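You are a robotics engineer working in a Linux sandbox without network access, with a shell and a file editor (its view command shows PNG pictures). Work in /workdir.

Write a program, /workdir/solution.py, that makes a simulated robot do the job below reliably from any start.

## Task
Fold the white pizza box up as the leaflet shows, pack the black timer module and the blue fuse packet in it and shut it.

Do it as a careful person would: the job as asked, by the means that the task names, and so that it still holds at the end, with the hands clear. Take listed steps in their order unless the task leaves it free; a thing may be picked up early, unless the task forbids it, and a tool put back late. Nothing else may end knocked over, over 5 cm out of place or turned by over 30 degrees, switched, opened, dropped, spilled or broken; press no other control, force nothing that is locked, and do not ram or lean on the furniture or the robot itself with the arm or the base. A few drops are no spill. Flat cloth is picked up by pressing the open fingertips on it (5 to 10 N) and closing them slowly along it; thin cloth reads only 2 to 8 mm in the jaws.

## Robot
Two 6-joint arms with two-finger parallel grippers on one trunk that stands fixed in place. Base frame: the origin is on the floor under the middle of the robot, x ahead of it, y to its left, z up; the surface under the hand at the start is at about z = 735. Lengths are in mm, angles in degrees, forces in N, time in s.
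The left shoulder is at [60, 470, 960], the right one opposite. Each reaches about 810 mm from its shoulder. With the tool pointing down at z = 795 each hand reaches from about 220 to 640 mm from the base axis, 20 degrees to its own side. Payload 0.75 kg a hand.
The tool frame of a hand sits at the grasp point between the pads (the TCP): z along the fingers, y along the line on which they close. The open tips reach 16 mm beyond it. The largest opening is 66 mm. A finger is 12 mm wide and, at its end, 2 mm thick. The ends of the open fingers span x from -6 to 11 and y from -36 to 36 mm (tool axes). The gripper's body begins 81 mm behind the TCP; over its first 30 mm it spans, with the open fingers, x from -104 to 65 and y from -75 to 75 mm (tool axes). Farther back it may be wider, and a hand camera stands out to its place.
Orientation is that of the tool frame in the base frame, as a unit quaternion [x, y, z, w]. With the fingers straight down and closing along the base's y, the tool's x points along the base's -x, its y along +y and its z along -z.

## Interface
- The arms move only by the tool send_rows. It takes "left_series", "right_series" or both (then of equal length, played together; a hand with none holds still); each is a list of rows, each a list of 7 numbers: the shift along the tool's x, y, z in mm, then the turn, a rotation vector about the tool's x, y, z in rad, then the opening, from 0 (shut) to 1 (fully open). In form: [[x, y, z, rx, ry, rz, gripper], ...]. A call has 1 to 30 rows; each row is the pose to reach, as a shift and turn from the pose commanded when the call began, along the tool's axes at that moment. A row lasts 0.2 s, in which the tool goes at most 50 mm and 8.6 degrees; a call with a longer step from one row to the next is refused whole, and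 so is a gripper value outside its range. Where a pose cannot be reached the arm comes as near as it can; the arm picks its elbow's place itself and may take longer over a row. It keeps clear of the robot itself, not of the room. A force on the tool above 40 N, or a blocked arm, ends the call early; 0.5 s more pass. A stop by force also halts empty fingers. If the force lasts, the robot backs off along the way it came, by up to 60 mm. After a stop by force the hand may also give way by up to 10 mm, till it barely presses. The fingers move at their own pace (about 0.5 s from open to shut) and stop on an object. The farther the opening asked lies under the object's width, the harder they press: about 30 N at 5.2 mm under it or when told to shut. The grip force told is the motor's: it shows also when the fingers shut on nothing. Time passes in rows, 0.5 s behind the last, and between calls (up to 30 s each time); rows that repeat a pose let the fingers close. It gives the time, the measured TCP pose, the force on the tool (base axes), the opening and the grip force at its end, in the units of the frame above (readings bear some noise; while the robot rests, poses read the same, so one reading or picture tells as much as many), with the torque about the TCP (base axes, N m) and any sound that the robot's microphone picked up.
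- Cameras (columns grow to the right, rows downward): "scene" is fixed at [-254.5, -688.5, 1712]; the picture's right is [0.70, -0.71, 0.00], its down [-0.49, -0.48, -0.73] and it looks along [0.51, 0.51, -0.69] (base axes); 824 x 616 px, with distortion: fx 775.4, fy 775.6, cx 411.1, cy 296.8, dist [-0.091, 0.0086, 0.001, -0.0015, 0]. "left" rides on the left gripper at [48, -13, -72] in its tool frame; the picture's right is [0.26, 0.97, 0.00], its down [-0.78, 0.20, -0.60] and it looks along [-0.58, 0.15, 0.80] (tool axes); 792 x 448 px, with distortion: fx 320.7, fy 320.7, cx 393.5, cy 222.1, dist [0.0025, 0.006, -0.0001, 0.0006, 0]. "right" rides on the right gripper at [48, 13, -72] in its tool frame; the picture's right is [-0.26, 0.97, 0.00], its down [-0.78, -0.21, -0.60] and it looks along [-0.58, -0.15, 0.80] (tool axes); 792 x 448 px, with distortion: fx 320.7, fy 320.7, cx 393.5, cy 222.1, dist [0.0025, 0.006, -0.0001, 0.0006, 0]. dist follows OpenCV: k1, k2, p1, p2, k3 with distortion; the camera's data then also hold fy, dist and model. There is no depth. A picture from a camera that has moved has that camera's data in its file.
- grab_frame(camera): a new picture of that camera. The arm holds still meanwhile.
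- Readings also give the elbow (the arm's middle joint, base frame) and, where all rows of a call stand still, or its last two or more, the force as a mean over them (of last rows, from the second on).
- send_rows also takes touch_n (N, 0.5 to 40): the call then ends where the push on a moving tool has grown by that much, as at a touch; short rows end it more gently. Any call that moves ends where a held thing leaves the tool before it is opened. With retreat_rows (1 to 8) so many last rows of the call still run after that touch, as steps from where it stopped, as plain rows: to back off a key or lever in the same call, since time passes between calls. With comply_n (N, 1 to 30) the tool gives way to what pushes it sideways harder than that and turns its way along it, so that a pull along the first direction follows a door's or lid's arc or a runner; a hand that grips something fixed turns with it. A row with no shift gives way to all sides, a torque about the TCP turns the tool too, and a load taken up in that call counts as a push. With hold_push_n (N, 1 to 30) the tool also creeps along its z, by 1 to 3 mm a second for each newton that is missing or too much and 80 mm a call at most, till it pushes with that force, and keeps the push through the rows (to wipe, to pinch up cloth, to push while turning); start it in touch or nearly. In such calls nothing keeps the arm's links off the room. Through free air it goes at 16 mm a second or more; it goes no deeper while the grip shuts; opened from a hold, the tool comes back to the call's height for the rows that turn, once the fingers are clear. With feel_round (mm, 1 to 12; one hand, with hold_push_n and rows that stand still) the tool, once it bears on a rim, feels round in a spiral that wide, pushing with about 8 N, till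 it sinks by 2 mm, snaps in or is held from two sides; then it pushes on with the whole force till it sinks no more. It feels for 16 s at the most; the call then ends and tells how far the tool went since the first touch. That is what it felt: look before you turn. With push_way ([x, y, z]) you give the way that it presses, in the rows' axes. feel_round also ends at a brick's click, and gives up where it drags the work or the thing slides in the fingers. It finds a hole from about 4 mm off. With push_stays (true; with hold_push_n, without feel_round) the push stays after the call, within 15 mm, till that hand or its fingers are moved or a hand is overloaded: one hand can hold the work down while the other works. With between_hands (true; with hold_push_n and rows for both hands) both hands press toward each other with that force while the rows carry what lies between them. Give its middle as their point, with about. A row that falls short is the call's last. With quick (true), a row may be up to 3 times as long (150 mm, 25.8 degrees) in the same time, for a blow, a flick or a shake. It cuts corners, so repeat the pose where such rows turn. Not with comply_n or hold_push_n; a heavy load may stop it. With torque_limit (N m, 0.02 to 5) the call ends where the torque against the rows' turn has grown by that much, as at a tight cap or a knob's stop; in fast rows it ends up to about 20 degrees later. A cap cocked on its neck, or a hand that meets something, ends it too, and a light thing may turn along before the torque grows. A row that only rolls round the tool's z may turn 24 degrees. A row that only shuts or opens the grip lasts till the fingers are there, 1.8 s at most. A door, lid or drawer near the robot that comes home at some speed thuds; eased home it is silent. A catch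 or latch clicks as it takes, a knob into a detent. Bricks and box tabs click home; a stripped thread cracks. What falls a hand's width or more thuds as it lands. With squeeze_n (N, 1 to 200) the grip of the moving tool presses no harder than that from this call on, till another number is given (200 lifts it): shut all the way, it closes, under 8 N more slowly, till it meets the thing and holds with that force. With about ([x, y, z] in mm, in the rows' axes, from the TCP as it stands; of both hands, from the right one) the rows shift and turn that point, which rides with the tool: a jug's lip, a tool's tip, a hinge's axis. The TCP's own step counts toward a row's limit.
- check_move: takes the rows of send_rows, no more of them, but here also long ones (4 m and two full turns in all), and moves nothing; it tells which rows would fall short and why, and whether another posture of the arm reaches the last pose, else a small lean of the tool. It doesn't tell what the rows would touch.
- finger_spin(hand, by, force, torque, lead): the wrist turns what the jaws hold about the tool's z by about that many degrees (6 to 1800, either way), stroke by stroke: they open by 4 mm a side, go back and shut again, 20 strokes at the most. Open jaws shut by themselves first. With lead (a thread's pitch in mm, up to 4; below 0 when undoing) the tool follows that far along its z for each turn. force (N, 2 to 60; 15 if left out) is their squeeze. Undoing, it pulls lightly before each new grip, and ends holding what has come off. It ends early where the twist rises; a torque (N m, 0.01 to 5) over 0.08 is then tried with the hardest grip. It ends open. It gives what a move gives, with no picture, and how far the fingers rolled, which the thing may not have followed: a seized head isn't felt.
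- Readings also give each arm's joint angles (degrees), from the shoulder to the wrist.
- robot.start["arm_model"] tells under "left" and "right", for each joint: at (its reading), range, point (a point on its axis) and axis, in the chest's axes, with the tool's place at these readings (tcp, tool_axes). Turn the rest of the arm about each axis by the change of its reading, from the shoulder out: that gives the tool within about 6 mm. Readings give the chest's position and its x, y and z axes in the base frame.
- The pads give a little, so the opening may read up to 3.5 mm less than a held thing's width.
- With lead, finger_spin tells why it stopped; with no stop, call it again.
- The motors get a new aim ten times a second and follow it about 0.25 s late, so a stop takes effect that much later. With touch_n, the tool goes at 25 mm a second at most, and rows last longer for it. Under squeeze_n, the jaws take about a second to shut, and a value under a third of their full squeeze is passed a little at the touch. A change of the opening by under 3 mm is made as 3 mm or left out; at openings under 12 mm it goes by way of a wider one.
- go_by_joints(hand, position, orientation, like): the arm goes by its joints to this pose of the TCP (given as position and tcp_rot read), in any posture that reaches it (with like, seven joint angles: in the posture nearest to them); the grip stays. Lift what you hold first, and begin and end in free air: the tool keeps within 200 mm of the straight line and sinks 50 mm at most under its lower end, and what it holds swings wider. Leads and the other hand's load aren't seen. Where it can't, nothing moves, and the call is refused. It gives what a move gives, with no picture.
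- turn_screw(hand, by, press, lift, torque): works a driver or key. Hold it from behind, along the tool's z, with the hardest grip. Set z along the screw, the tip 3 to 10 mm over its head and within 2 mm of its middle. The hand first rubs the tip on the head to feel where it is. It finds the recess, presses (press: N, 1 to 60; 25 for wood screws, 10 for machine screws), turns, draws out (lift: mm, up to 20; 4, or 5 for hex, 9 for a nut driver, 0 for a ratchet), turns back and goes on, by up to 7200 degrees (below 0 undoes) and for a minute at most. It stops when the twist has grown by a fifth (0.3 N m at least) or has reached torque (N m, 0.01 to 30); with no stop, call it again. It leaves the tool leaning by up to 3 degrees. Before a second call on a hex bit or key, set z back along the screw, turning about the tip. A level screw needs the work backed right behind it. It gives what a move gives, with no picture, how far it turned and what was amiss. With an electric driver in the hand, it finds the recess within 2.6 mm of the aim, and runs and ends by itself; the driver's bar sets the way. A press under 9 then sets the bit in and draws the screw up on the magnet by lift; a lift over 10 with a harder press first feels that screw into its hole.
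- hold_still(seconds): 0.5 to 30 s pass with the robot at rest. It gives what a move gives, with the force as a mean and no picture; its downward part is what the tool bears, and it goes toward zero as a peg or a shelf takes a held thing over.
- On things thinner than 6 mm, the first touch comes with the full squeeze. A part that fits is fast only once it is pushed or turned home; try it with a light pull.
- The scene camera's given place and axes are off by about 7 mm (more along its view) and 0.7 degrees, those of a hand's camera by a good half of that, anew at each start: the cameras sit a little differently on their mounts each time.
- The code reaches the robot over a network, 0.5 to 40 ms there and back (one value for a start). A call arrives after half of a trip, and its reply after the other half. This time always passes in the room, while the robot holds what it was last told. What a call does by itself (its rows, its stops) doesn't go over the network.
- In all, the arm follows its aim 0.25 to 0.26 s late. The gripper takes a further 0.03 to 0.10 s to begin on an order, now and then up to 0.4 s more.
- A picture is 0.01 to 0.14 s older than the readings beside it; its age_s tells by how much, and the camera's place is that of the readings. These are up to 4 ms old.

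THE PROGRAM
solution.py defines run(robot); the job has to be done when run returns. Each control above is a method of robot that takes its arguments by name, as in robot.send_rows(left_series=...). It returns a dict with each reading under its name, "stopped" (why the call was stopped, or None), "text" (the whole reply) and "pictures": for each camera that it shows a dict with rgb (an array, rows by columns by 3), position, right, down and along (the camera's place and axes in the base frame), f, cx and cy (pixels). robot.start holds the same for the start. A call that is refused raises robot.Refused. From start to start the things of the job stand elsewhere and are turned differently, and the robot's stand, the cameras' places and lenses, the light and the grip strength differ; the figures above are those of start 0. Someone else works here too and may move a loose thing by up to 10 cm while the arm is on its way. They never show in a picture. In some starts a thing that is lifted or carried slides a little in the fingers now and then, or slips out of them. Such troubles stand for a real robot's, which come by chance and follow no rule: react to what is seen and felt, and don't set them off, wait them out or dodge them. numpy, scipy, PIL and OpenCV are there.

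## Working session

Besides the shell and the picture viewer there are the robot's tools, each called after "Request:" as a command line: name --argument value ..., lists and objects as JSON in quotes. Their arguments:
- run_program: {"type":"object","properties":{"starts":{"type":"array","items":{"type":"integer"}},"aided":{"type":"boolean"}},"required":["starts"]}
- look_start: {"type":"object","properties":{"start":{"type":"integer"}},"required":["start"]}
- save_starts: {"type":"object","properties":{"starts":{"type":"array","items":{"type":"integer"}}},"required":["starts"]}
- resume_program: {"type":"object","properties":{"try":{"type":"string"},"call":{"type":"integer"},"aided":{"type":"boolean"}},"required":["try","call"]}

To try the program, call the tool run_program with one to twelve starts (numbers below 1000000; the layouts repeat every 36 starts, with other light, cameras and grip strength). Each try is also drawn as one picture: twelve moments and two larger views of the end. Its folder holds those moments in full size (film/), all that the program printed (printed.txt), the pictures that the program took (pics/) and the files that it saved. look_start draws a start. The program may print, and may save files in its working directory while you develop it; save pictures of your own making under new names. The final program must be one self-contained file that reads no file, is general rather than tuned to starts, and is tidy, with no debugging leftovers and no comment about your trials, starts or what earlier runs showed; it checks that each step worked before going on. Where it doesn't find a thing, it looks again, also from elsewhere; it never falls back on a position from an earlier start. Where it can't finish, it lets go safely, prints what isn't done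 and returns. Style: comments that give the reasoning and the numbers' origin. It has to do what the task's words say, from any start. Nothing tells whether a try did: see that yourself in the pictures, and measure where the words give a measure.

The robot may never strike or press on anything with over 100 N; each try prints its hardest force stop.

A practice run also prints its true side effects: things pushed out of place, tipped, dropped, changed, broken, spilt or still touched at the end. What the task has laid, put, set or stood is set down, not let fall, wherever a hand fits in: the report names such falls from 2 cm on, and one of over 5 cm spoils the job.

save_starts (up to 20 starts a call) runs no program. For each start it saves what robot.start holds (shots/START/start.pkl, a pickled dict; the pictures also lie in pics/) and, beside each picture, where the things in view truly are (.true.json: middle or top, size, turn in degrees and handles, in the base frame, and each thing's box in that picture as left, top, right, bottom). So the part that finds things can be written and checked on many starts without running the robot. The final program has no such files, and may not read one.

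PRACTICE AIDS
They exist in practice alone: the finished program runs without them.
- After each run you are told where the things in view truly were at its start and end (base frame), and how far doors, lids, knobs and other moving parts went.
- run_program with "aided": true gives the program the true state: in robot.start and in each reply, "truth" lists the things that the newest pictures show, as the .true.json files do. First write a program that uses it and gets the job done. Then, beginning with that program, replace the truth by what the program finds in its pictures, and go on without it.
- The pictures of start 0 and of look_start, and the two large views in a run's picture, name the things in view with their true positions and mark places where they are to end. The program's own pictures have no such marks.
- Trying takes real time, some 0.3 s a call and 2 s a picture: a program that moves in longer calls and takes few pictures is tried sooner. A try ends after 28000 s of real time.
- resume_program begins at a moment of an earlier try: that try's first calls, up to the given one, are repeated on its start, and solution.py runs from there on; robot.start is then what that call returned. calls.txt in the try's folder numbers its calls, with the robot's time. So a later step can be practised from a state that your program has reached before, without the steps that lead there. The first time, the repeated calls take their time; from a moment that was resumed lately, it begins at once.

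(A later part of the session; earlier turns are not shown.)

Request:
run_program --starts '[53,66,70,71,64,37,38,39,41,42,45,51]' --aided true

```text
start 53: the program ran to its end; ended at 1699 s after 725 calls; force stops 0; side effects: none; picture: runs/056_start53/film.png
truly, at the start (base frame, mm): white pizza box middle [475.0, 30.0, 736.0], turned -2.0 degrees; black timer module middle [545.0, -227.0, 752.0], turned -19.0 degrees; white pizza box inside top [475.0, 32.0, 738.0], turned -2.0 degrees; blue fuse packet middle [519.0, -303.0, 752.0], turned -19.0 degrees; small goods board middle [531.0, -270.0, 739.0], turned -19.0 degrees; white pizza box inner wall middle [472.0, -102.0, 736.0], turned to 0.0 degrees (shut 90.0, open 0.0); white pizza box left side middle [362.0, 33.0, 736.0], turned to 0.0 degrees (shut 90.0, open 0.0); white pizza box left back ear middle [365.0, 116.0, 736.0], turned to 0.0 degrees (shut 90.0, open 0.0); white pizza box wall top middle [472.0, -78.0, 736.0], turned to -0.0 degrees (shut 90.0, open 0.0); white pizza box left front ear middle [360.0, -52.0, 736.0], turned to -0.0 degrees (shut 90.0, open 0.0); white pizza box front wall middle [473.0, -53.0, 736.0], turned to -0.0 degrees (shut 90.0, open 0.0); white pizza box left lid wing middle [377.0, 197.0, 736.0], turned to 0.0 degrees (shut 90.0, open 0.0); white pizza box back wall middle [478.0, 114.0, 736.0], turned to -0.0 degrees (shut 90.0, open 0.0); white pizza box right front ear middle [586.0, -58.0, 736.0], turned to -0.0 degrees (shut 90.0, open 0.0); white pizza box lid middle [480.0, 191.0, 736.0], turned to -0.0 degrees (shut 90.0, open 0.0); yellow towel middle [709.0, -437.0, 759.0], its own corners [[727.0, -353.0, 738.0], [783.0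, -443.0, 740.0], [741.0, -587.0, 748.0], [732.0, -372.0, 775.0]], 24% lying open
truly, at the end (base frame, mm): white pizza box inside top [445.0, -19.0, 738.0], turned -10.0 degrees; white pizza box wall top middle [434.0, -78.0, 780.0], turned to 82.6 degrees (shut 90.0, open 0.0); white pizza box front wall middle [434.0, -81.0, 758.0], turned to 89.4 degrees (shut 90.0, open 0.0); white pizza box inner wall middle [435.0, -74.0, 759.0], turned to 96.4 degrees (shut 90.0, open 0.0); white pizza box lid middle [446.0, -13.0, 776.0], turned to 95.9 degrees (shut 90.0, open 0.0); white pizza box lid flap middle [436.0, -70.0, 756.0], turned to 83.6 degrees (shut 90.0, open 0.0); white pizza box back wall middle [455.0, 41.0, 758.0], turned to 87.3 degrees (shut 90.0, open 0.0); white pizza box left lid wing middle [362.0, -1.0, 761.0], turned to 98.0 degrees (shut 90.0, open 0.0); white pizza box left side middle [354.0, -5.0, 758.0], turned to 90.2 degrees (shut 90.0, open 0.0); white pizza box right lid wing middle [530.0, -30.0, 760.0], turned to 92.0 degrees (shut 90.0, open 0.0); white pizza box right side middle [535.0, -36.0, 758.0], turned to 89.9 degrees (shut 90.0, open 0.0); small goods board middle [529.0, -273.0, 739.0], turned -17.0 degrees
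truly, parts that move: white pizza box inner wall turns from 90 (shut) to 0 (open) degrees: 0 at the start, 0 to 108.5 on the way, 96.4 at the end; white pizza box left side turns from 90 (shut) to 0 (open) degrees: 0 at the start, 0 to 141.3 on the way, 90.2 at the end; white pizza box left back ear turns from 90 (shut) to 0 (open) degrees: 0 at the start, -15.8 to 152.7 on the way, 89.4 at the end; white pizza box wall top turns from 90 (shut) to 0 (open) degrees: -0 at the start, -0.1 to 83 on the way, 82.6 at the end; white pizza box left front ear turns from 90 (shut) to 0 (open) degrees: -0 at the start, -15.8 to 145.8 on the way, 89.6 at the end; white pizza box front wall turns from 90 (shut) to 0 (open) degrees: -0 at the start, -0.2 to 91.6 on the way, 89.4 at the end; white pizza box left lid wing turns from 90 (shut) to 0 (open) degrees: 0 at the start, 0 to 166.6 on the way, 98 at the end; white pizza box back wall turns from 90 (shut) to 0 (open) degrees: -0 at the start, -1.6 to 90.6 on the way, 87.3 at the end

start 66: the program ran to its end; ended at 1419 s after 646 calls; force stops 0; side effects: none; picture: runs/056_start66/film.png
truly, at the start (base frame, mm): white pizza box middle [446.0, -4.0, 736.0], turned 38.0 degrees; black timer module middle [353.0, -299.0, 752.0], turned 153.0 degrees; white pizza box inside top [445.0, -2.0, 738.0], turned 38.0 degrees; blue fuse packet middle [390.0, -228.0, 752.0], turned 153.0 degrees; white pizza box back wall middle [396.0, 62.0, 736.0], turned to -0.0 degrees (shut 90.0, open 0.0); white pizza box lid middle [348.0, 124.0, 736.0], turned to -0.0 degrees (shut 90.0, open 0.0); white pizza box right back ear middle [486.0, 131.0, 736.0], turned to 0.0 degrees (shut 90.0, open 0.0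); white pizza box right lid wing middle [428.0, 189.0, 736.0], turned to 0.0 degrees (shut 90.0, open 0.0); white pizza box right side middle [536.0, 65.0, 736.0], turned to 0.0 degrees (shut 90.0, open 0.0); white pizza box lid flap middle [303.0, 183.0, 736.0], turned to -0.0 degrees (shut 90.0, open 0.0); white pizza box left back ear middle [307.0, -7.0, 736.0], turned to 0.0 degrees (shut 90.0, open 0.0); white pizza box left lid wing middle [265.0, 64.0, 736.0], turned to 0.0 degrees (shut 90.0, open 0.0); white pizza box left side middle [357.0, -73.0, 736.0], turned to 0.0 degrees (shut 90.0, open 0.0); white pizza box front wall middle [497.0, -70.0, 736.0], turned to -0.0 degrees (shut 90.0, open 0.0); white pizza box right front ear middle [588.0, -3.0, 736.0], turned to -0.0 degrees (shut 90.0, open 0.0); white pizza box wall top middle [512.0, -89.0, 736.0], turned to -0.0 degrees (shut 90.0, open 0.0)
truly, at the end (base frame, mm): white pizza box inside top [369.0, -36.0, 738.0], turned -1.0 degrees; white pizza box wall top middle [368.0, -96.0, 780.0], turned to 86.1 degrees (shut 90.0, open 0.0); white pizza box lid middle [369.0, -30.0, 777.0], turned to 95.6 degrees (shut 90.0, open 0.0); white pizza box front wall middle [368.0, -99.0, 758.0], turned to 89.3 degrees (shut 90.0, open 0.0); white pizza box inner wall middle [368.0, -92.0, 759.0], turned to 92.9 degrees (shut 90.0, open 0.0); white pizza box lid flap middle [368.0, -88.0, 756.0], turned to 83.9 degrees (shut 90.0, open 0.0); white pizza box left lid wing middle [283.0, -31.0, 761.0], turned to 95.8 degrees (shut 90.0, open 0.0); white pizza box left side middle [277.0, -36.0, 758.0], turned to 89.7 degrees (shut 90.0, open 0.0); white pizza box right lid wing middle [455.0, -33.0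, 761.0], turned to 91.1 degrees (shut 90.0, open 0.0); white pizza box right side middle [460.0, -38.0, 758.0], turned to 90.3 degrees (shut 90.0, open 0.0); white pizza box back wall middle [369.0, 25.0, 758.0], turned to 87.3 degrees (shut 90.0, open 0.0); small goods board middle [374.0, -259.0, 739.0], turned 153.0 degrees; box leaflet middle [741.0, 128.0, 868.0], turned -77.0 degrees
truly, parts that move: white pizza box back wall turns from 90 (shut) to 0 (open) degrees: -0 at the start, -2.2 to 90.6 on the way, 87.3 at the end; white pizza box lid turns from 90 (shut) to 0 (open) degrees: -0 at the start, -0.4 to 95.6 on the way, 95.6 at the end; white pizza box right back ear turns from 90 (shut) to 0 (open) degrees: 0 at the start, -18.4 to 148.9 on the way, 89.4 at the end; white pizza box right lid wing turns from 90 (shut) to 0 (open) degrees: 0 at the start, 0 to 155.1 on the way, 91.1 at the end; white pizza box right side turns from 90 (shut) to 0 (open) degrees: 0 at the start, 0 to 142.5 on the way, 90.3 at the end; white pizza box lid flap turns from 90 (shut) to 0 (open) degrees: -0 at the start, -0 to 108.5 on the way, 83.9 at the end; white pizza box left back ear turns from 90 (shut) to 0 (open) degrees: 0 at the start, -7.2 to 152.2 on the way, 90.1 at the end; white pizza box left lid wing turns from 90 (shut) to 0 (open) degrees: 0 at the start, 0 to 162 on the way, 95.8 at the end

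start 70: the program ran to its end; ended at 1464 s after 587 calls; force stops 0; side effects: none; picture: runs/056_start70/film.png
truly, at the start (base frame, mm): white pizza box middle [447.0, 37.0, 736.0], turned -2.0 degrees; black timer module middle [436.0, -314.0, 752.0], turned -176.0 degrees; white pizza box inside top [447.0, 39.0, 738.0], turned -2.0 degrees; blue fuse packet middle [431.0, -235.0, 752.0], turned -176.0 degrees; white pizza box left side middle [334.0, 41.0, 736.0], turned to 0.0 degrees (shut 90.0, open 0.0); white pizza box left back ear middle [337.0, 124.0, 736.0], turned to 0.0 degrees (shut 90.0, open 0.0); white pizza box left front ear middle [331.0, -44.0, 736.0], turned to -0.0 degrees (shut 90.0, open 0.0); small goods board middle [433.0, -270.0, 739.0], turned -176.0 degrees; white pizza box back wall middle [450.0, 120.0, 736.0], turned to -0.0 degrees (shut 90.0, open 0.0); white pizza box front wall middle [444.0, -46.0, 736.0], turned to -0.0 degrees (shut 90.0, open 0.0); white pizza box wall top middle [443.0, -71.0, 736.0], turned to -0.0 degrees (shut 90.0, open 0.0); white pizza box left lid wing middle [350.0, 205.0, 736.0], turned to 0.0 degrees (shut 90.0, open 0.0); white pizza box inner wall middle [442.0, -95.0, 736.0], turned to 0.0 degrees (shut 90.0, open 0.0); white pizza box lid middle [453.0, 198.0, 736.0], turned to -0.0 degrees (shut 90.0, open 0.0); white pizza box right side middle [560.0, 33.0, 736.0], turned to 0.0 degrees (shut 90.0, open 0.0); white pizza box right back ear middle [563.0, 116.0, 736.0], turned to 0.0 degrees (shut 90.0, open 0.0)
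truly, at the end (base frame, mm): white pizza box middle [489.0, -110.0, 743.0], turned 109.0 degrees; black timer module middle [467.0, -131.0, 754.0], turned -69.0 degrees; white pizza box inside top [488.0, -110.0, 744.0], turned 109.0 degrees; blue fuse packet middle [435.0, -78.0, 749.0], turned -78.0 degrees; white pizza box lid flap middle [385.0, -135.0, 896.0], turned to 52.9 degrees (shut 90.0, open 0.0); white pizza box lid middle [388.0, -138.0, 828.0], turned to 31.6 degrees (shut 90.0, open 0.0); white pizza box left lid wing middle [429.0, -213.0, 840.0], turned to 98.7 degrees (shut 90.0, open 0.0); white pizza box right lid wing middle [374.0, -52.0, 828.0], turned to 95.3 degrees (shut 90.0, open 0.0); white pizza box back wall middle [416.0, -134.0, 758.0], turned to 45.2 degrees (shut 90.0, open 0.0); white pizza box left back ear middle [454.0, -192.0, 769.0], turned to 85.7 degrees (shut 90.0, open 0.0); white pizza box right back ear middle [411.0, -65.0, 759.0], turned to 86.9 degrees (shut 90.0, open 0.0); white pizza box wall top middle [544.0, -88.0, 786.0], turned to 76.4 degrees (shut 90.0, open 0.0); white pizza box left side middle [519.0, -195.0, 771.0], turned to 88.9 degrees (shut 90.0, open 0.0); white pizza box right side middle [459.0, -22.0, 758.0], turned to 90.4 degrees (shut 90.0, open 0.0); white pizza box inner wall middle [541.0, -90.0, 766.0], turned to 102.4 degrees (shut 90.0, open 0.0); white pizza box front wall middle [547.0, -88.0, 764.0], turned to 89.5 degrees (shut 90.0, open 0.0)
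truly, parts that move: white pizza box left side turns from 90 (shut) to 0 (open) degrees: 0 at the start, 0 to 139.7 on the way, 88.9 at the end; white pizza box left back ear turns from 90 (shut) to 0 (open) degrees: 0 at the start, -11.4 to 153 on the way, 85.7 at the end; white pizza box left front ear turns from 90 (shut) to 0 (open) degrees: -0 at the start, -11.4 to 145.6 on the way, 89.5 at the end; white pizza box back wall turns from 90 (shut) to 0 (open) degrees: -0 at the start, -2.4 to 90.6 on the way, 45.2 at the end; white pizza box front wall turns from 90 (shut) to 0 (open) degrees: -0 at the start, -0.9 to 91.1 on the way, 89.5 at the end; white pizza box wall top turns from 90 (shut) to 0 (open) degrees: -0 at the start, -0 to 90.4 on the way, 76.4 at the end; white pizza box left lid wing turns from 90 (shut) to 0 (open) degrees: 0 at the start, 0 to 165.6 on the way, 98.7 at the end; white pizza box inner wall turns from 90 (shut) to 0 (open) degrees: 0 at the start, 0 to 109.7 on the way, 102.4 at the end
 finish
    self.look(step.result)
    ~~~~~~~~~^^^^^^^^^^^^^
  File "solution.py", line 2129, in look
    raise Trouble('the box was not found again')
<run_path>.Trouble: the box was not found again

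start 71: the program ran to its end; ended at 1200 s after 545 calls; force stops 0; side effects: none; picture: runs/056_start71/film.png
truly, at the start (base frame, mm): white pizza box middle [453.0, 4.0, 736.0], turned 4.0 degrees; black timer module middle [319.0, -232.0, 752.0], turned 78.0 degrees; white pizza box inside top [453.0, 6.0, 738.0], turned 4.0 degrees; blue fuse packet middle [397.0, -248.0, 752.0], turned 78.0 degrees; white pizza box left back ear middle [335.0, 78.0, 736.0], turned to 0.0 degrees (shut 90.0, open 0.0); white pizza box left lid wing middle [339.0, 160.0, 736.0], turned to 0.0 degrees (shut 90.0, open 0.0); small goods board middle [363.0, -241.0, 739.0], turned 78.0 degrees; white pizza box left side middle [340.0, -4.0, 736.0], turned to 0.0 degrees (shut 90.0, open 0.0); white pizza box back wall middle [447.0, 87.0, 736.0], turned to -0.0 degrees (shut 90.0, open 0.0); white pizza box lid middle [442.0, 165.0, 736.0], turned to -0.0 degrees (shut 90.0, open 0.0); white pizza box left front ear middle [346.0, -89.0, 736.0], turned to -0.0 degrees (shut 90.0, open 0.0); white pizza box lid flap middle [436.0, 238.0, 736.0], turned to 0.0 degrees (shut 90.0, open 0.0); white pizza box inner wall middle [462.0, -128.0, 736.0], turned to 0.0 degrees (shut 90.0, open 0.0); white pizza box front wall middle [459.0, -79.0, 736.0], turned to -0.0 degrees (shut 90.0, open 0.0); white pizza box wall top middle [461.0, -104.0, 736.0], turned to -0.0 degrees (shut 90.0, open 0.0); white pizza box right back ear middle [560.0, 94.0, 736.0], turned to 0.0 degrees (shut 90.0, open 0.0)
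truly, at the end (base frame, mm): white pizza box inside top [365.0, -37.0, 738.0], turned 0.0 degrees; white pizza box wall top middle [365.0, -97.0, 780.0], turned to 81.1 degrees (shut 90.0, open 0.0); white pizza box front wall middle [365.0, -100.0, 758.0], turned to 89.4 degrees (shut 90.0, open 0.0); white pizza box inner wall middle [365.0, -93.0, 759.0], turned to 97.9 degrees (shut 90.0, open 0.0); white pizza box lid flap middle [365.0, -88.0, 756.0], turned to 83.5 degrees (shut 90.0, open 0.0); white pizza box lid middle [365.0, -31.0, 776.0], turned to 96.0 degrees (shut 90.0, open 0.0); white pizza box left lid wing middle [279.0, -34.0, 760.0], turned to 93.8 degrees (shut 90.0, open 0.0); white pizza box left side middle [273.0, -39.0, 758.0], turned to 91.0 degrees (shut 90.0, open 0.0); white pizza box right lid wing middle [449.0, -32.0, 760.0], turned to 98.4 degrees (shut 90.0, open 0.0); white pizza box right side middle [456.0, -38.0, 758.0], turned to 89.8 degrees (shut 90.0, open 0.0); small goods board middle [363.0, -241.0, 739.0], turned 79.0 degrees; white pizza box back wall middle [364.0, 24.0, 758.0], turned to 87.3 degrees (shut 90.0, open 0.0); box leaflet middle [739.0, 64.0, 868.0], turned -88.0 degrees; yellow towel middle [609.0, -437.0, 759.0], its own corners [[627.0, -353.0, 738.0], [683.0, -443.0, 740.0], [641.0, -587.0, 748.0], [632.0, -372.0, 775.0]], 24% lying open
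truly, parts that move: white pizza box left back ear turns from 90 (shut) to 0 (open) degrees: 0 at the start, -10.6 to 152.3 on the way, 89.5 at the end; white pizza box left lid wing turns from 90 (shut) to 0 (open) degrees: 0 at the start, 0 to 160.5 on the way, 93.8 at the end; white pizza box left side turns from 90 (shut) to 0 (open) degrees: 0 at the start, 0 to 139 on the way, 91 at the end; white pizza box back wall turns from 90 (shut) to 0 (open) degrees: -0 at the start, -2.1 to 90.6 on the way, 87.3 at the end; white pizza box lid turns from 90 (shut) to 0 (open) degrees: -0 at the start, -0.3 to 96 on the way, 96 at the end; white pizza box left front ear turns from 90 (shut) to 0 (open) degrees: -0 at the start, -10.6 to 146.5 on the way, 89.6 at the end; white pizza box lid flap turns from 90 (shut) to 0 (open) degrees: 0 at the start, -0.1 to 103 on the way, 83.5 at the end; white pizza box inner wall turns from 90 (shut) to 0 (open) degrees: 0 at the start, 0 to 120.3 on the way, 97.9 at the end

start 64: the program ran to its end; ended at 1440 s after 643 calls; force stops 0; side effects: none; picture: runs/056_start64/film.png
truly, at the start (base frame, mm): white pizza box middle [387.0, 120.0, 736.0], turned 168.0 degrees; black timer module middle [369.0, -216.0, 752.0], turned 6.0 degrees; white pizza box inside top [387.0, 118.0, 738.0], turned 168.0 degrees; blue fuse packet middle [378.0, -296.0, 752.0], turned 6.0 degrees; small goods board middle [374.0, -261.0, 739.0], turned 6.0 degrees; yellow towel middle [559.0, -387.0, 759.0], its own corners [[577.0, -303.0, 738.0], [633.0, -393.0, 740.0], [591.0, -537.0, 748.0], [582.0, -322.0, 775.0]], 24% lying open; white pizza box lid flap middle [339.0, -110.0, 736.0], turned to 0.0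 degrees (shut 90.0, open 0.0); white pizza box right back ear middle [260.0, 62.0, 736.0], turned to 0.0 degrees (shut 90.0, open 0.0); white pizza box right side middle [277.0, 143.0, 736.0], turned to 0.0 degrees (shut 90.0, open 0.0); white pizza box left lid wing middle [454.0, -62.0, 736.0], turned to 0.0 degrees (shut 90.0, open 0.0); white pizza box right lid wing middle [253.0, -19.0, 736.0], turned to 0.0 degrees (shut 90.0, open 0.0); white pizza box back wall middle [370.0, 38.0, 736.0], turned to -0.0 degrees (shut 90.0, open 0.0); white pizza box lid middle [354.0, -38.0, 736.0], turned to -0.0 degrees (shut 90.0, open 0.0); white pizza box right front ear middle [295.0, 227.0, 736.0], turned to -0.0 degrees (shut 90.0, open 0.0); white pizza box front wall middle [405.0, 201.0, 736.0], turned to -0.0 degrees (shut 90.0, open 0.0); white pizza box wall top middle [410.0, 226.0, 736.0], turned to -0.0 degrees (shut 90.0, open 0.0)
truly, at the end (base frame, mm): white pizza box middle [320.0, -75.0, 736.0], turned 0.0 degrees; white pizza box inside top [320.0, -74.0, 738.0], turned 0.0 degrees; white pizza box wall top middle [321.0, -134.0, 780.0], turned to 80.8 degrees (shut 90.0, open 0.0); white pizza box left front ear middle [256.0, -134.0, 758.0], turned to 89.5 degrees (shut 90.0, open 0.0); white pizza box left lid wing middle [235.0, -71.0, 761.0], turned to 97.8 degrees (shut 90.0, open 0.0); white pizza box lid middle [320.0, -68.0, 777.0], turned to 95.5 degrees (shut 90.0, open 0.0); white pizza box left side middle [229.0, -76.0, 758.0], turned to 89.8 degrees (shut 90.0, open 0.0); white pizza box inner wall middle [321.0, -130.0, 759.0], turned to 98.1 degrees (shut 90.0, open 0.0); white pizza box front wall middle [321.0, -137.0, 758.0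], turned to 89.4 degrees (shut 90.0, open 0.0); white pizza box lid flap middle [321.0, -126.0, 757.0], turned to 84.1 degrees (shut 90.0, open 0.0); white pizza box left back ear middle [253.0, -17.0, 758.0], turned to 89.4 degrees (shut 90.0, open 0.0); white pizza box back wall middle [320.0, -13.0, 758.0], turned to 87.3 degrees (shut 90.0, open 0.0); white pizza box right side middle [412.0, -75.0, 758.0], turned to 89.7 degrees (shut 90.0, open 0.0); small goods board middle [374.0, -261.0, 739.0], turned 6.0 degrees
truly, parts that move: white pizza box lid flap turns from 90 (shut) to 0 (open) degrees: 0 at the start, 0 to 107.7 on the way, 84.1 at the end; white pizza box right back ear turns from 90 (shut) to 0 (open) degrees: 0 at the start, -9.7 to 152.6 on the way, 89.4 at the end; white pizza box right side turns from 90 (shut) to 0 (open) degrees: 0 at the start, 0 to 138.9 on the way, 89.7 at the end; white pizza box left lid wing turns from 90 (shut) to 0 (open) degrees: 0 at the start, 0 to 168.6 on the way, 97.8 at the end; white pizza box right lid wing turns from 90 (shut) to 0 (open) degrees: 0 at the start, 0 to 161.2 on the way, 94.9 at the end; white pizza box back wall turns from 90 (shut) to 0 (open) degrees: -0 at the start, -2.2 to 90.6 on the way, 87.3 at the end; white pizza box lid turns from 90 (shut) to 0 (open) degrees: -0 at the start, -0.3 to 95.5 on the way, 95.5 at the end; white pizza box right front ear turns from 90 (shut) to 0 (open) degrees: -0 at the start, -9.7 to 146.2 on the way, 89.5 at the end

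start 37: the program ran to its end; ended at 1309 s after 563 calls; force stops 0; side effects: none; picture: runs/056_start37/film.png
truly, at the start (base frame, mm): white pizza box middle [453.0, 61.0, 736.0], turned -22.0 degrees; black timer module middle [431.0, -232.0, 752.0], turned -93.0 degrees; white pizza box inside top [453.0, 62.0, 738.0], turned -22.0 degrees; blue fuse packet middle [351.0, -227.0, 752.0], turned -93.0 degrees; white pizza box left front ear middle [316.0, 23.0, 736.0], turned to -0.0 degrees (shut 90.0, open 0.0); white pizza box left side middle [347.0, 102.0, 736.0], turned to 0.0 degrees (shut 90.0, open 0.0); white pizza box front wall middle [422.0, -17.0, 736.0], turned to -0.0 degrees (shut 90.0, open 0.0); white pizza box wall top middle [413.0, -40.0, 736.0], turned to -0.0 degrees (shut 90.0, open 0.0); white pizza box inner wall middle [404.0, -63.0, 736.0], turned to 0.0 degrees (shut 90.0, open 0.0); white pizza box left back ear middle [378.0, 179.0, 736.0], turned to 0.0 degrees (shut 90.0, open 0.0); small goods board middle [386.0, -229.0, 739.0], turned -93.0 degrees; white pizza box back wall middle [483.0, 138.0, 736.0], turned to -0.0 degrees (shut 90.0, open 0.0); white pizza box right front ear middle [526.0, -60.0, 736.0], turned to -0.0 degrees (shut 90.0, open 0.0); white pizza box right side middle [558.0, 19.0, 736.0], turned to 0.0 degrees (shut 90.0, open 0.0); white pizza box left lid wing middle [417.0, 251.0, 736.0], turned to 0.0 degrees (shut 90.0, open 0.0); yellow towel middle [609.0, -437.0, 759.0], its own corners [[627.0, -353.0, 738.0], [683.0, -443.0, 740.0], [641.0, -587.0, 748.0], [632.0, -372.0, 775.0]], 24% lying open
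truly, at the end (base frame, mm): white pizza box inside top [340.0, -32.0, 738.0], turned -11.0 degrees; white pizza box wall top middle [328.0, -91.0, 780.0], turned to 83.5 degrees (shut 90.0, open 0.0); white pizza box front wall middle [328.0, -94.0, 758.0], turned to 89.3 degrees (shut 90.0, open 0.0); white pizza box inner wall middle [329.0, -87.0, 759.0], turned to 95.4 degrees (shut 90.0, open 0.0); white pizza box lid flap middle [330.0, -83.0, 756.0], turned to 85.1 degrees (shut 90.0, open 0.0); white pizza box lid middle [341.0, -28.0, 776.0], turned to 94.7 degrees (shut 90.0, open 0.0); white pizza box left lid wing middle [257.0, -13.0, 760.0], turned to 96.5 degrees (shut 90.0, open 0.0); white pizza box left side middle [249.0, -16.0, 758.0], turned to 89.6 degrees (shut 90.0, open 0.0); white pizza box right lid wing middle [423.0, -45.0, 761.0], turned to 99.9 degrees (shut 90.0, open 0.0); white pizza box right side middle [429.0, -51.0, 758.0], turned to 89.8 degrees (shut 90.0, open 0.0); small goods board middle [386.0, -229.0, 739.0], turned -93.0 degrees; white pizza box back wall middle [351.0, 27.0, 758.0], turned to 88.6 degrees (shut 90.0, open 0.0)
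truly, parts that move: white pizza box left front ear turns from 90 (shut) to 0 (open) degrees: -0 at the start, -22.5 to 146 on the way, 89.5 at the end; white pizza box left side turns from 90 (shut) to 0 (open) degrees: 0 at the start, 0 to 144 on the way, 89.6 at the end; white pizza box front wall turns from 90 (shut) to 0 (open) degrees: -0 at the start, -0.1 to 91.7 on the way, 89.3 at the end; white pizza box wall top turns from 90 (shut) to 0 (open) degrees: -0 at the start, -0.1 to 84.1 on the way, 83.5 at the end; white pizza box inner wall turns from 90 (shut) to 0 (open) degrees: 0 at the start, -0.1 to 119.3 on the way, 95.4 at the end; white pizza box left back ear turns from 90 (shut) to 0 (open) degrees: 0 at the start, -22.5 to 152.6 on the way, 89.4 at the end; white pizza box back wall turns from 90 (shut) to 0 (open) degrees: -0 at the start, -1.5 to 90.6 on the way, 88.6 at the end; white pizza box right front ear turns from 90 (shut) to 0 (open) degrees: -0 at the start, -10.8 to 145.9 on the way, 89.5 at the end

start 38: the program ran to its end; ended at 1348 s after 616 calls; force stops 0; side effects: none; picture: runs/056_start38/film.png
truly, at the start (base frame, mm): white pizza box middle [464.0, 36.0, 736.0], turned 9.0 degrees; black timer module middle [484.0, -236.0, 752.0], turned -95.0 degrees; white pizza box inside top [464.0, 38.0, 738.0], turned 9.0 degrees; blue fuse packet middle [404.0, -229.0, 752.0], turned -95.0 degrees; white pizza box left back ear middle [340.0, 100.0, 736.0], turned to 0.0 degrees (shut 90.0, open 0.0); white pizza box left side middle [352.0, 19.0, 736.0], turned to 0.0 degrees (shut 90.0, open 0.0); small goods board middle [439.0, -232.0, 739.0], turned -95.0 degrees; white pizza box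 back wall middle [451.0, 119.0, 736.0], turned to -0.0 degrees (shut 90.0, open 0.0); white pizza box left lid wing middle [337.0, 182.0, 736.0], turned to 0.0 degrees (shut 90.0, open 0.0); white pizza box left front ear middle [366.0, -65.0, 736.0], turned to -0.0 degrees (shut 90.0, open 0.0); white pizza box lid middle [439.0, 196.0, 736.0], turned to -0.0 degrees (shut 90.0, open 0.0); white pizza box front wall middle [477.0, -46.0, 736.0], turned to -0.0 degrees (shut 90.0, open 0.0); white pizza box wall top middle [481.0, -70.0, 736.0], turned to -0.0 degrees (shut 90.0, open 0.0); white pizza box inner wall middle [485.0, -95.0, 736.0], turned to 0.0 degrees (shut 90.0, open 0.0); white pizza box lid flap middle [427.0, 268.0, 736.0], turned to 0.0 degrees (shut 90.0, open 0.0); white pizza box right back ear middle [563.0, 136.0, 736.0], turned to 0.0 degrees (shut 90.0, open 0.0)
truly, at the end (base frame, mm): white pizza box middle [401.0, -49.0, 736.0], turned 23.0 degrees; white pizza box inside top [400.0, -48.0, 738.0], turned 23.0 degrees; white pizza box wall top middle [424.0, -103.0, 780.0], turned to 80.0 degrees (shut 90.0, open 0.0); white pizza box left front ear middle [365.0, -128.0, 758.0], turned to 89.5 degrees (shut 90.0, open 0.0); white pizza box lid middle [398.0, -43.0, 776.0], turned to 96.0 degrees (shut 90.0, open 0.0); white pizza box left lid wing middle [320.0, -78.0, 760.0], turned to 95.5 degrees (shut 90.0, open 0.0); white pizza box left side middle [317.0, -85.0, 758.0], turned to 89.8 degrees (shut 90.0, open 0.0); white pizza box inner wall middle [422.0, -99.0, 760.0], turned to 98.9 degrees (shut 90.0, open 0.0); white pizza box front wall middle [425.0, -106.0, 758.0], turned to 89.4 degrees (shut 90.0, open 0.0);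 white pizza box lid flap middle [421.0, -95.0, 756.0], turned to 83.6 degrees (shut 90.0, open 0.0); white pizza box left back ear middle [316.0, -22.0, 758.0], turned to 89.7 degrees (shut 90.0, open 0.0); white pizza box back wall middle [377.0, 9.0, 758.0], turned to 87.3 degrees (shut 90.0, open 0.0); small goods board middle [439.0, -232.0, 739.0], turned -95.0 degrees; white pizza box right lid wing middle [477.0, -11.0, 760.0], turned to 98.3 degrees (shut 90.0, open 0.0); white pizza box right side middle [485.0, -13.0, 758.0], turned to 89.8 degrees (shut 90.0, open 0.0); yellow towel middle [609.0, -437.0, 759.0], its own corners [[627.0, -353.0, 738.0], [683.0, -443.0, 740.0], [641.0, -587.0, 748.0], [632.0, -372.0, 775.0]], 24% lying open
truly, parts that move: white pizza box left back ear turns from 90 (shut) to 0 (open) degrees: 0 at the start, -20.7 to 152.5 on the way, 89.7 at the end; white pizza box left side turns from 90 (shut) to 0 (open) degrees: 0 at the start, 0 to 143.4 on the way, 89.8 at the end; white pizza box back wall turns from 90 (shut) to 0 (open) degrees: -0 at the start, -5.7 to 90.7 on the way, 87.3 at the end; white pizza box left lid wing turns from 90 (shut) to 0 (open) degrees: 0 at the start, 0 to 162.9 on the way, 95.5 at the end; white pizza box left front ear turns from 90 (shut) to 0 (open) degrees: -0 at the start, -20.7 to 145.9 on the way, 89.5 at the end; white pizza box lid turns from 90 (shut) to 0 (open) degrees: -0 at the start, -0.1 to 96 on the way, 96 at the end; white pizza box front wall turns from 90 (shut) to 0 (open) degrees: -0 at the start, -0.1 to 91.6 on the way, 89.4 at the end; white pizza box wall top turns from 90 (shut) to 0 (open) degrees: -0 at the start, -0 to 80.2 on the way, 80 at the end

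start 39: the program ran to its end; ended at 1503 s after 675 calls; force stops 1, the hardest at 40 N; side effects: none; picture: runs/056_start39/film.png
truly, at the start (base frame, mm): white pizza box middle [380.0, 7.0, 736.0], turned -6.0 degrees; black timer module middle [451.0, -313.0, 752.0], turned -174.0 degrees; white pizza box inside top [380.0, 9.0, 738.0], turned -6.0 degrees; blue fuse packet middle [443.0, -233.0, 752.0], turned -174.0 degrees; small goods board middle [447.0, -268.0, 739.0], turned -174.0 degrees; white pizza box left side middle [267.0, 19.0, 736.0], turned to 0.0 degrees (shut 90.0, open 0.0); white pizza box left back ear middle [276.0, 101.0, 736.0], turned to 0.0 degrees (shut 90.0, open 0.0); white pizza box left front ear middle [259.0, -66.0, 736.0], turned to -0.0 degrees (shut 90.0, open 0.0); white pizza box back wall middle [388.0, 90.0, 736.0], turned to -0.0 degrees (shut 90.0, open 0.0); white pizza box front wall middle [371.0, -75.0, 736.0], turned to -0.0 degrees (shut 90.0, open 0.0); white pizza box left lid wing middle [294.0, 181.0, 736.0], turned to 0.0 degrees (shut 90.0, open 0.0); white pizza box wall top middle [369.0, -100.0, 736.0], turned to -0.0 degrees (shut 90.0, open 0.0); white pizza box inner wall middle [366.0, -124.0, 736.0], turned to 0.0 degrees (shut 90.0, open 0.0); white pizza box lid middle [396.0, 168.0, 736.0], turned to -0.0 degrees (shut 90.0, open 0.0); white pizza box right side middle [492.0, -4.0, 736.0], turned to 0.0 degrees (shut 90.0, open 0.0); white pizza box right front ear middle [483.0, -89.0, 736.0], turned to -0.0 degrees (shut 90.0, open 0.0)
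truly, at the end (base frame, mm): white pizza box inside top [341.0, -41.0, 738.0], turned -2.0 degrees; white pizza box wall top middle [339.0, -102.0, 780.0], turned to 80.5 degrees (shut 90.0, open 0.0); white pizza box inner wall middle [340.0, -98.0, 759.0], turned to 98.4 degrees (shut 90.0, open 0.0); white pizza box front wall middle [339.0, -105.0, 758.0], turned to 89.4 degrees (shut 90.0, open 0.0); white pizza box lid middle [341.0, -36.0, 776.0], turned to 95.9 degrees (shut 90.0, open 0.0); white pizza box lid flap middle [340.0, -93.0, 756.0], turned to 83.6 degrees (shut 90.0, open 0.0); white pizza box left lid wing middle [257.0, -36.0, 761.0], turned to 100.8 degrees (shut 90.0, open 0.0); white pizza box left side middle [250.0, -40.0, 758.0], turned to 89.8 degrees (shut 90.0, open 0.0); white pizza box right lid wing middle [426.0, -40.0, 761.0], turned to 99.6 degrees (shut 90.0, open 0.0); white pizza box back wall middle [343.0, 20.0, 758.0], turned to 87.4 degrees (shut 90.0, open 0.0); white pizza box right side middle [433.0, -46.0, 758.0], turned to 89.8 degrees (shut 90.0, open 0.0); small goods board middle [447.0, -268.0, 739.0], turned -174.0 degrees
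truly, parts that move: white pizza box left side turns from 90 (shut) to 0 (open) degrees: 0 at the start, 0 to 142.5 on the way, 89.8 at the end; white pizza box left back ear turns from 90 (shut) to 0 (open) degrees: 0 at the start, -18.2 to 153.2 on the way, 89.8 at the end; white pizza box left front ear turns from 90 (shut) to 0 (open) degrees: -0 at the start, -18.2 to 146 on the way, 89.5 at the end; white pizza box back wall turns from 90 (shut) to 0 (open) degrees: -0 at the start, -4.5 to 90.6 on the way, 87.4 at the end; white pizza box front wall turns from 90 (shut) to 0 (open) degrees: -0 at the start, -0.1 to 93.4 on the way, 89.4 at the end; white pizza box left lid wing turns from 90 (shut) to 0 (open) degrees: 0 at the start, 0 to 170.4 on the way, 100.8 at the end; white pizza box wall top turns from 90 (shut) to 0 (open) degrees: -0 at the start, -0 to 80.7 on the way, 80.5 at the end; white pizza box inner wall turns from 90 (shut) to 0 (open) degrees: 0 at the start, 0 to 120.8 on the way, 98.4 at the end

start 41: the program ran to its end; ended at 1178 s after 499 calls; force stops 0; side effects: none; picture: runs/056_start41/film.png
truly, at the start (base frame, mm): white pizza box middle [389.0, 1.0, 736.0], turned -2.0 degrees; black timer module middle [470.0, -244.0, 752.0], turned -94.0 degrees; white pizza box inside top [389.0, 2.0, 738.0], turned -2.0 degrees; blue fuse packet middle [390.0, -239.0, 752.0], turned -94.0 degrees; white pizza box back wall middle [392.0, 84.0, 736.0], turned to -0.0 degrees (shut 90.0, open 0.0); white pizza box left side middle [276.0, 5.0, 736.0], turned to 0.0 degrees (shut 90.0, open 0.0); white pizza box left back ear middle [279.0, 87.0, 736.0], turned to 0.0 degrees (shut 90.0, open 0.0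); white pizza box front wall middle [386.0, -82.0, 736.0], turned to -0.0 degrees (shut 90.0, open 0.0); white pizza box left front ear middle [273.0, -80.0, 736.0], turned to -0.0 degrees (shut 90.0, open 0.0); white pizza box wall top middle [385.0, -107.0, 736.0], turned to -0.0 degrees (shut 90.0, open 0.0); white pizza box lid middle [395.0, 162.0, 736.0], turned to -0.0 degrees (shut 90.0, open 0.0); white pizza box right side middle [502.0, -3.0, 736.0], turned to 0.0 degrees (shut 90.0, open 0.0); white pizza box left lid wing middle [292.0, 168.0, 736.0], turned to 0.0 degrees (shut 90.0, open 0.0); white pizza box inner wall middle [384.0, -132.0, 736.0], turned to 0.0 degrees (shut 90.0, open 0.0); white pizza box right back ear middle [505.0, 79.0, 736.0], turned to 0.0 degrees (shut 90.0, open 0.0); white pizza box right front ear middle [499.0, -89.0, 736.0], turned to -0.0 degrees (shut 90.0, open 0.0)
truly, at the end (base frame, mm): white pizza box middle [404.0, -32.0, 736.0], turned 29.0 degrees; white pizza box inside top [404.0, -30.0, 738.0], turned 29.0 degrees; white pizza box wall top middle [433.0, -83.0, 780.0], turned to 84.1 degrees (shut 90.0, open 0.0); white pizza box left lid wing middle [326.0, -70.0, 761.0], turned to 91.6 degrees (shut 90.0, open 0.0); white pizza box left side middle [325.0, -76.0, 758.0], turned to 90.8 degrees (shut 90.0, open 0.0); white pizza box lid middle [401.0, -26.0, 777.0], turned to 95.2 degrees (shut 90.0, open 0.0); white pizza box inner wall middle [431.0, -80.0, 759.0], turned to 94.9 degrees (shut 90.0, open 0.0); white pizza box front wall middle [435.0, -86.0, 758.0], turned to 89.3 degrees (shut 90.0, open 0.0); white pizza box lid flap middle [429.0, -76.0, 757.0], turned to 84.4 degrees (shut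 90.0, open 0.0); white pizza box back wall middle [374.0, 23.0, 758.0], turned to 87.3 degrees (shut 90.0, open 0.0); white pizza box right front ear middle [489.0, -52.0, 758.0], turned to 89.6 degrees (shut 90.0, open 0.0); small goods board middle [425.0, -241.0, 739.0], turned -94.0 degrees; white pizza box right lid wing middle [476.0, 14.0, 761.0], turned to 96.6 degrees (shut 90.0, open 0.0); white pizza box right side middle [484.0, 13.0, 758.0], turned to 90.5 degrees (shut 90.0, open 0.0); yellow towel middle [609.0, -437.0, 759.0], its own corners [[627.0, -353.0, 738.0], [683.0, -443.0, 740.0], [641.0, -587.0, 748.0], [632.0, -372.0, 775.0]], 24% lying open
truly, parts that move: white pizza box back wall turns from 90 (shut) to 0 (open) degrees: -0 at the start, -1.8 to 90.6 on the way, 87.3 at the end; white pizza box left side turns from 90 (shut) to 0 (open) degrees: 0 at the start, 0 to 141.4 on the way, 90.8 at the end; white pizza box left back ear turns from 90 (shut) to 0 (open) degrees: 0 at the start, -14.7 to 152.6 on the way, 89.6 at the end; white pizza box front wall turns from 90 (shut) to 0 (open) degrees: -0 at the start, -0 to 91.5 on the way, 89.3 at the end; white pizza box left front ear turns from 90 (shut) to 0 (open) degrees: -0 at the start, -14.7 to 146.1 on the way, 89.6 at the end; white pizza box wall top turns from 90 (shut) to 0 (open) degrees: -0 at the start, -0 to 84.3 on the way, 84.1 at the end; white pizza box lid turns from 90 (shut) to 0 (open) degrees: -0 at the start, -0.2 to 95.2 on the way, 95.2 at the end; white pizza box right side turns from 90 (shut) to 0 (open) degrees: 0 at the start, 0 to 137.9 on the way, 90.5 at the end

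start 42: the program ran to its end; ended at 1357 s after 585 calls; force stops 0; side effects: none; picture: runs/056_start42/film.png
truly, at the start (base frame, mm): white pizza box middle [422.0, 74.0, 736.0], turned -35.0 degrees; black timer module middle [417.0, -329.0, 752.0], turned 161.0 degrees; white pizza box inside top [423.0, 75.0, 738.0], turned -35.0 degrees; blue fuse packet middle [442.0, -254.0, 752.0], turned 161.0 degrees; small goods board middle [431.0, -287.0, 739.0], turned 161.0 degrees; white pizza box left front ear middle [280.0, 68.0, 736.0], turned to -0.0 degrees (shut 90.0, open 0.0); white pizza box wall top middle [360.0, -15.0, 736.0], turned to -0.0 degrees (shut 90.0, open 0.0); white pizza box front wall middle [374.0, 5.0, 736.0], turned to -0.0 degrees (shut 90.0, open 0.0); white pizza box inner wall middle [346.0, -35.0, 736.0], turned to 0.0 degrees (shut 90.0, open 0.0); white pizza box left side middle [328.0, 138.0, 736.0], turned to 0.0 degrees (shut 90.0, open 0.0); white pizza box right front ear middle [466.0, -60.0, 736.0], turned to -0.0 degrees (shut 90.0, open 0.0); white pizza box left back ear middle [375.0, 206.0, 736.0], turned to 0.0 degrees (shut 90.0, open 0.0); white pizza box back wall middle [469.0, 143.0, 736.0], turned to -0.0 degrees (shut 90.0, open 0.0); white pizza box right side middle [515.0, 10.0, 736.0], turned to 0.0 degrees (shut 90.0, open 0.0); white pizza box left lid wing middle [430.0, 267.0, 736.0], turned to 0.0 degrees (shut 90.0, open 0.0); white pizza box right back ear middle [561.0, 78.0, 736.0], turned to 0.0 degrees (shut 90.0, open 0.0)
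truly, at the end (base frame, mm): white pizza box middle [366.0, -40.0, 736.0], turned -1.0 degrees; white pizza box inside top [366.0, -38.0, 738.0], turned -1.0 degrees; white pizza box wall top middle [365.0, -98.0, 779.0], turned to 91.7 degrees (shut 90.0, open 0.0); white pizza box lid middle [366.0, -33.0, 776.0], turned to 95.9 degrees (shut 90.0, open 0.0); white pizza box front wall middle [365.0, -102.0, 758.0], turned to 89.3 degrees (shut 90.0, open 0.0); white pizza box inner wall middle [365.0, -95.0, 758.0], turned to 87.3 degrees (shut 90.0, open 0.0); white pizza box lid flap middle [365.0, -90.0, 756.0], turned to 83.5 degrees (shut 90.0, open 0.0); white pizza box left lid wing middle [282.0, -33.0, 760.0], turned to 99.3 degrees (shut 90.0, open 0.0); white pizza box left side middle [275.0, -38.0, 758.0], turned to 89.9 degrees (shut 90.0, open 0.0); white pizza box right lid wing middle [451.0, -36.0, 760.0], turned to 97.4 degrees (shut 90.0, open 0.0); white pizza box right side middle [458.0, -41.0, 758.0], turned to 89.7 degrees (shut 90.0, open 0.0); white pizza box back wall middle [367.0, 23.0, 758.0], turned to 87.4 degrees (shut 90.0, open 0.0); small goods board middle [431.0, -287.0, 739.0], turned 161.0 degrees
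truly, parts that move: white pizza box left front ear turns from 90 (shut) to 0 (open) degrees: -0 at the start, -20 to 146.7 on the way, 89.5 at the end; white pizza box wall top turns from 90 (shut) to 0 (open) degrees: -0 at the start, -0 to 91.9 on the way, 91.7 at the end; white pizza box front wall turns from 90 (shut) to 0 (open) degrees: -0 at the start, -0.1 to 91.3 on the way, 89.3 at the end; white pizza box inner wall turns from 90 (shut) to 0 (open) degrees: 0 at the start, 0 to 110.6 on the way, 87.3 at the end; white pizza box left side turns from 90 (shut) to 0 (open) degrees: 0 at the start, 0 to 143.1 on the way, 89.9 at the end; white pizza box right front ear turns from 90 (shut) to 0 (open) degrees: -0 at the start, -11.1 to 146.5 on the way, 89.5 at the end; white pizza box left back ear turns from 90 (shut) to 0 (open) degrees: 0 at the start, -20 to 152.7 on the way, 89.5 at the end; white pizza box back wall turns from 90 (shut) to 0 (open) degrees: -0 at the start, -2 to 90.6 on the way, 87.4 at the end

start 45: the program ran to its end; ended at 1227 s after 517 calls; force stops 0; side effects: none; picture: runs/056_start45/film.png
truly, at the start (base frame, mm): white pizza box middle [462.0, 38.0, 736.0], turned -18.0 degrees; black timer module middle [396.0, -249.0, 752.0], turned -18.0 degrees; white pizza box inside top [462.0, 39.0, 738.0], turned -18.0 degrees; blue fuse packet middle [371.0, -325.0, 752.0], turned -18.0 degrees; white pizza box left side middle [354.0, 73.0, 736.0], turned to 0.0 degrees (shut 90.0, open 0.0); small goods board middle [382.0, -292.0, 739.0], turned -18.0 degrees; white pizza box left front ear middle [328.0, -8.0, 736.0], turned to -0.0 degrees (shut 90.0, open 0.0); white pizza box left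 back ear middle [380.0, 151.0, 736.0], turned to 0.0 degrees (shut 90.0, open 0.0); white pizza box front wall middle [436.0, -41.0, 736.0], turned to -0.0 degrees (shut 90.0, open 0.0); white pizza box wall top middle [428.0, -65.0, 736.0], turned to -0.0 degrees (shut 90.0, open 0.0); white pizza box inner wall middle [420.0, -88.0, 736.0], turned to 0.0 degrees (shut 90.0, open 0.0); white pizza box back wall middle [488.0, 117.0, 736.0], turned to -0.0 degrees (shut 90.0, open 0.0); white pizza box left lid wing middle [416.0, 226.0, 736.0], turned to 0.0 degrees (shut 90.0, open 0.0); white pizza box lid middle [512.0, 191.0, 736.0], turned to -0.0 degrees (shut 90.0, open 0.0); white pizza box right side middle [569.0, 2.0, 736.0], turned to 0.0 degrees (shut 90.0, open 0.0); white pizza box right front ear middle [542.0, -79.0, 736.0], turned to -0.0 degrees (shut 90.0, open 0.0)
truly, at the end (base frame, mm): white pizza box inside top [368.0, -38.0, 738.0], turned 0.0 degrees; white pizza box wall top middle [368.0, -99.0, 780.0], turned to 85.5 degrees (shut 90.0, open 0.0); white pizza box front wall middle [368.0, -102.0, 758.0], turned to 89.3 degrees (shut 90.0, open 0.0); white pizza box inner wall middle [368.0, -95.0, 759.0], turned to 93.5 degrees (shut 90.0, open 0.0); white pizza box lid flap middle [368.0, -90.0, 756.0], turned to 83.6 degrees (shut 90.0, open 0.0); white pizza box lid middle [368.0, -33.0, 776.0], turned to 95.9 degrees (shut 90.0, open 0.0); white pizza box left lid wing middle [282.0, -35.0, 761.0], turned to 96.1 degrees (shut 90.0, open 0.0); white pizza box left side middle [277.0, -40.0, 758.0], turned to 91.4 degrees (shut 90.0, open 0.0); white pizza box right lid wing middle [453.0, -35.0, 760.0], turned to 94.3 degrees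 (shut 90.0, open 0.0); white pizza box right side middle [459.0, -40.0, 758.0], turned to 89.8 degrees (shut 90.0, open 0.0); white pizza box back wall middle [368.0, 23.0, 758.0], turned to 87.3 degrees (shut 90.0, open 0.0); small goods board middle [382.0, -292.0, 739.0], turned -18.0 degrees; yellow towel middle [609.0, -437.0, 759.0], its own corners [[627.0, -353.0, 738.0], [683.0, -443.0, 740.0], [641.0, -587.0, 748.0], [632.0, -372.0, 775.0]], 24% lying open
truly, parts that move: white pizza box left side turns from 90 (shut) to 0 (open) degrees: 0 at the start, 0 to 136.4 on the way, 91.4 at the end; white pizza box left front ear turns from 90 (shut) to 0 (open) degrees: -0 at the start, -4.7 to 145.6 on the way, 89.6 at the end; white pizza box left back ear turns from 90 (shut) to 0 (open) degrees: 0 at the start, -4.7 to 152.8 on the way, 89.4 at the end; white pizza box front wall turns from 90 (shut) to 0 (open) degrees: -0 at the start, -0.1 to 91.3 on the way, 89.3 at the end; white pizza box wall top turns from 90 (shut) to 0 (open) degrees: -0 at the start, -0 to 85.7 on the way, 85.5 at the end; white pizza box inner wall turns from 90 (shut) to 0 (open) degrees: 0 at the start, 0 to 106.2 on the way, 93.5 at the end; white pizza box back wall turns from 90 (shut) to 0 (open) degrees: -0 at the start, -1.2 to 90.6 on the way, 87.3 at the end; white pizza box left lid wing turns from 90 (shut) to 0 (open) degrees: 0 at the start, 0 to 164.6 on the way, 96.1 at the end

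start 51: the program ran to its end; ended at 1186 s after 539 calls; force stops 0; side effects: none; picture: runs/056_start51/film.png
truly, at the start (base frame, mm): white pizza box middle [442.0, 26.0, 736.0], turned -2.0 degrees; black timer module middle [535.0, -235.0, 752.0], turned -88.0 degrees; white pizza box inside top [442.0, 28.0, 738.0], turned -2.0 degrees; blue fuse packet middle [455.0, -238.0, 752.0], turned -88.0 degrees; white pizza box left side middle [329.0, 31.0, 736.0], turned to 0.0 degrees (shut 90.0, open 0.0); white pizza box left back ear middle [333.0, 114.0, 736.0], turned to 0.0 degrees (shut 90.0, open 0.0); white pizza box back wall middle [445.0, 110.0, 736.0], turned to -0.0 degrees (shut 90.0, open 0.0); white pizza box left front ear middle [325.0, -54.0, 736.0], turned to -0.0 degrees (shut 90.0, open 0.0); white pizza box left lid wing middle [346.0, 195.0, 736.0], turned to 0.0 degrees (shut 90.0, open 0.0); white pizza box front wall middle [438.0, -57.0, 736.0], turned to -0.0 degrees (shut 90.0, open 0.0); white pizza box lid middle [449.0, 188.0, 736.0], turned to -0.0 degrees (shut 90.0, open 0.0); white pizza box wall top middle [437.0, -82.0, 736.0], turned to -0.0 degrees (shut 90.0, open 0.0); white pizza box inner wall middle [436.0, -106.0, 736.0], turned to 0.0 degrees (shut 90.0, open 0.0); white pizza box right side middle [555.0, 22.0, 736.0], turned to 0.0 degrees (shut 90.0, open 0.0); white pizza box right back ear middle [558.0, 104.0, 736.0], turned to 0.0 degrees (shut 90.0, open 0.0); white pizza box lid flap middle [452.0, 261.0, 736.0], turned to 0.0 degrees (shut 90.0, open 0.0)
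truly, at the end (base frame, mm): white pizza box middle [358.0, 41.0, 736.0], turned 162.0 degrees; white pizza box inside top [358.0, 39.0, 738.0], turned 162.0 degrees; white pizza box wall top middle [377.0, 96.0, 780.0], turned to 83.5 degrees (shut 90.0, open 0.0); white pizza box lid middle [356.0, 34.0, 778.0], turned to 94.2 degrees (shut 90.0, open 0.0); white pizza box inner wall middle [375.0, 92.0, 759.0], turned to 95.4 degrees (shut 90.0, open 0.0); white pizza box lid flap middle [374.0, 88.0, 760.0], turned to 85.4 degrees (shut 90.0, open 0.0); white pizza box front wall middle [378.0, 99.0, 758.0], turned to 89.3 degrees (shut 90.0, open 0.0); white pizza box right lid wing middle [277.0, 62.0, 763.0], turned to 100.8 degrees (shut 90.0, open 0.0); white pizza box right side middle [271.0, 69.0, 758.0], turned to 89.9 degrees (shut 90.0, open 0.0); white pizza box back wall middle [338.0, -19.0, 758.0], turned to 87.2 degrees (shut 90.0, open 0.0); white pizza box left lid wing middle [436.0, 10.0, 763.0], turned to 101.4 degrees (shut 90.0, open 0.0); white pizza box left side middle [445.0, 12.0, 758.0], turned to 89.8 degrees (shut 90.0, open 0.0); small goods board middle [490.0, -236.0, 739.0], turned -88.0 degrees
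truly, parts that move: white pizza box left side turns from 90 (shut) to 0 (open) degrees: 0 at the start, 0 to 141.8 on the way, 89.8 at the end; white pizza box left back ear turns from 90 (shut) to 0 (open) degrees: 0 at the start, -16.4 to 152.1 on the way, 89.3 at the end; white pizza box back wall turns from 90 (shut) to 0 (open) degrees: -0 at the start, -2.5 to 90.6 on the way, 87.2 at the end; white pizza box left front ear turns from 90 (shut) to 0 (open) degrees: -0 at the start, -16.4 to 146.6 on the way, 89.5 at the end; white pizza box left lid wing turns from 90 (shut) to 0 (open) degrees: 0 at the start, 0 to 171.5 on the way, 101.4 at the end; white pizza box front wall turns from 90 (shut) to 0 (open) degrees: -0 at the start, -0.1 to 91.4 on the way, 89.3 at the end; white pizza box lid turns from 90 (shut) to 0 (open) degrees: -0 at the start, -0.3 to 94.2 on the way, 94.2 at the end; white pizza box wall top turns from 90 (shut) to 0 (open) degrees: -0 at the start, -0 to 83.6 on the way, 83.5 at the end
```

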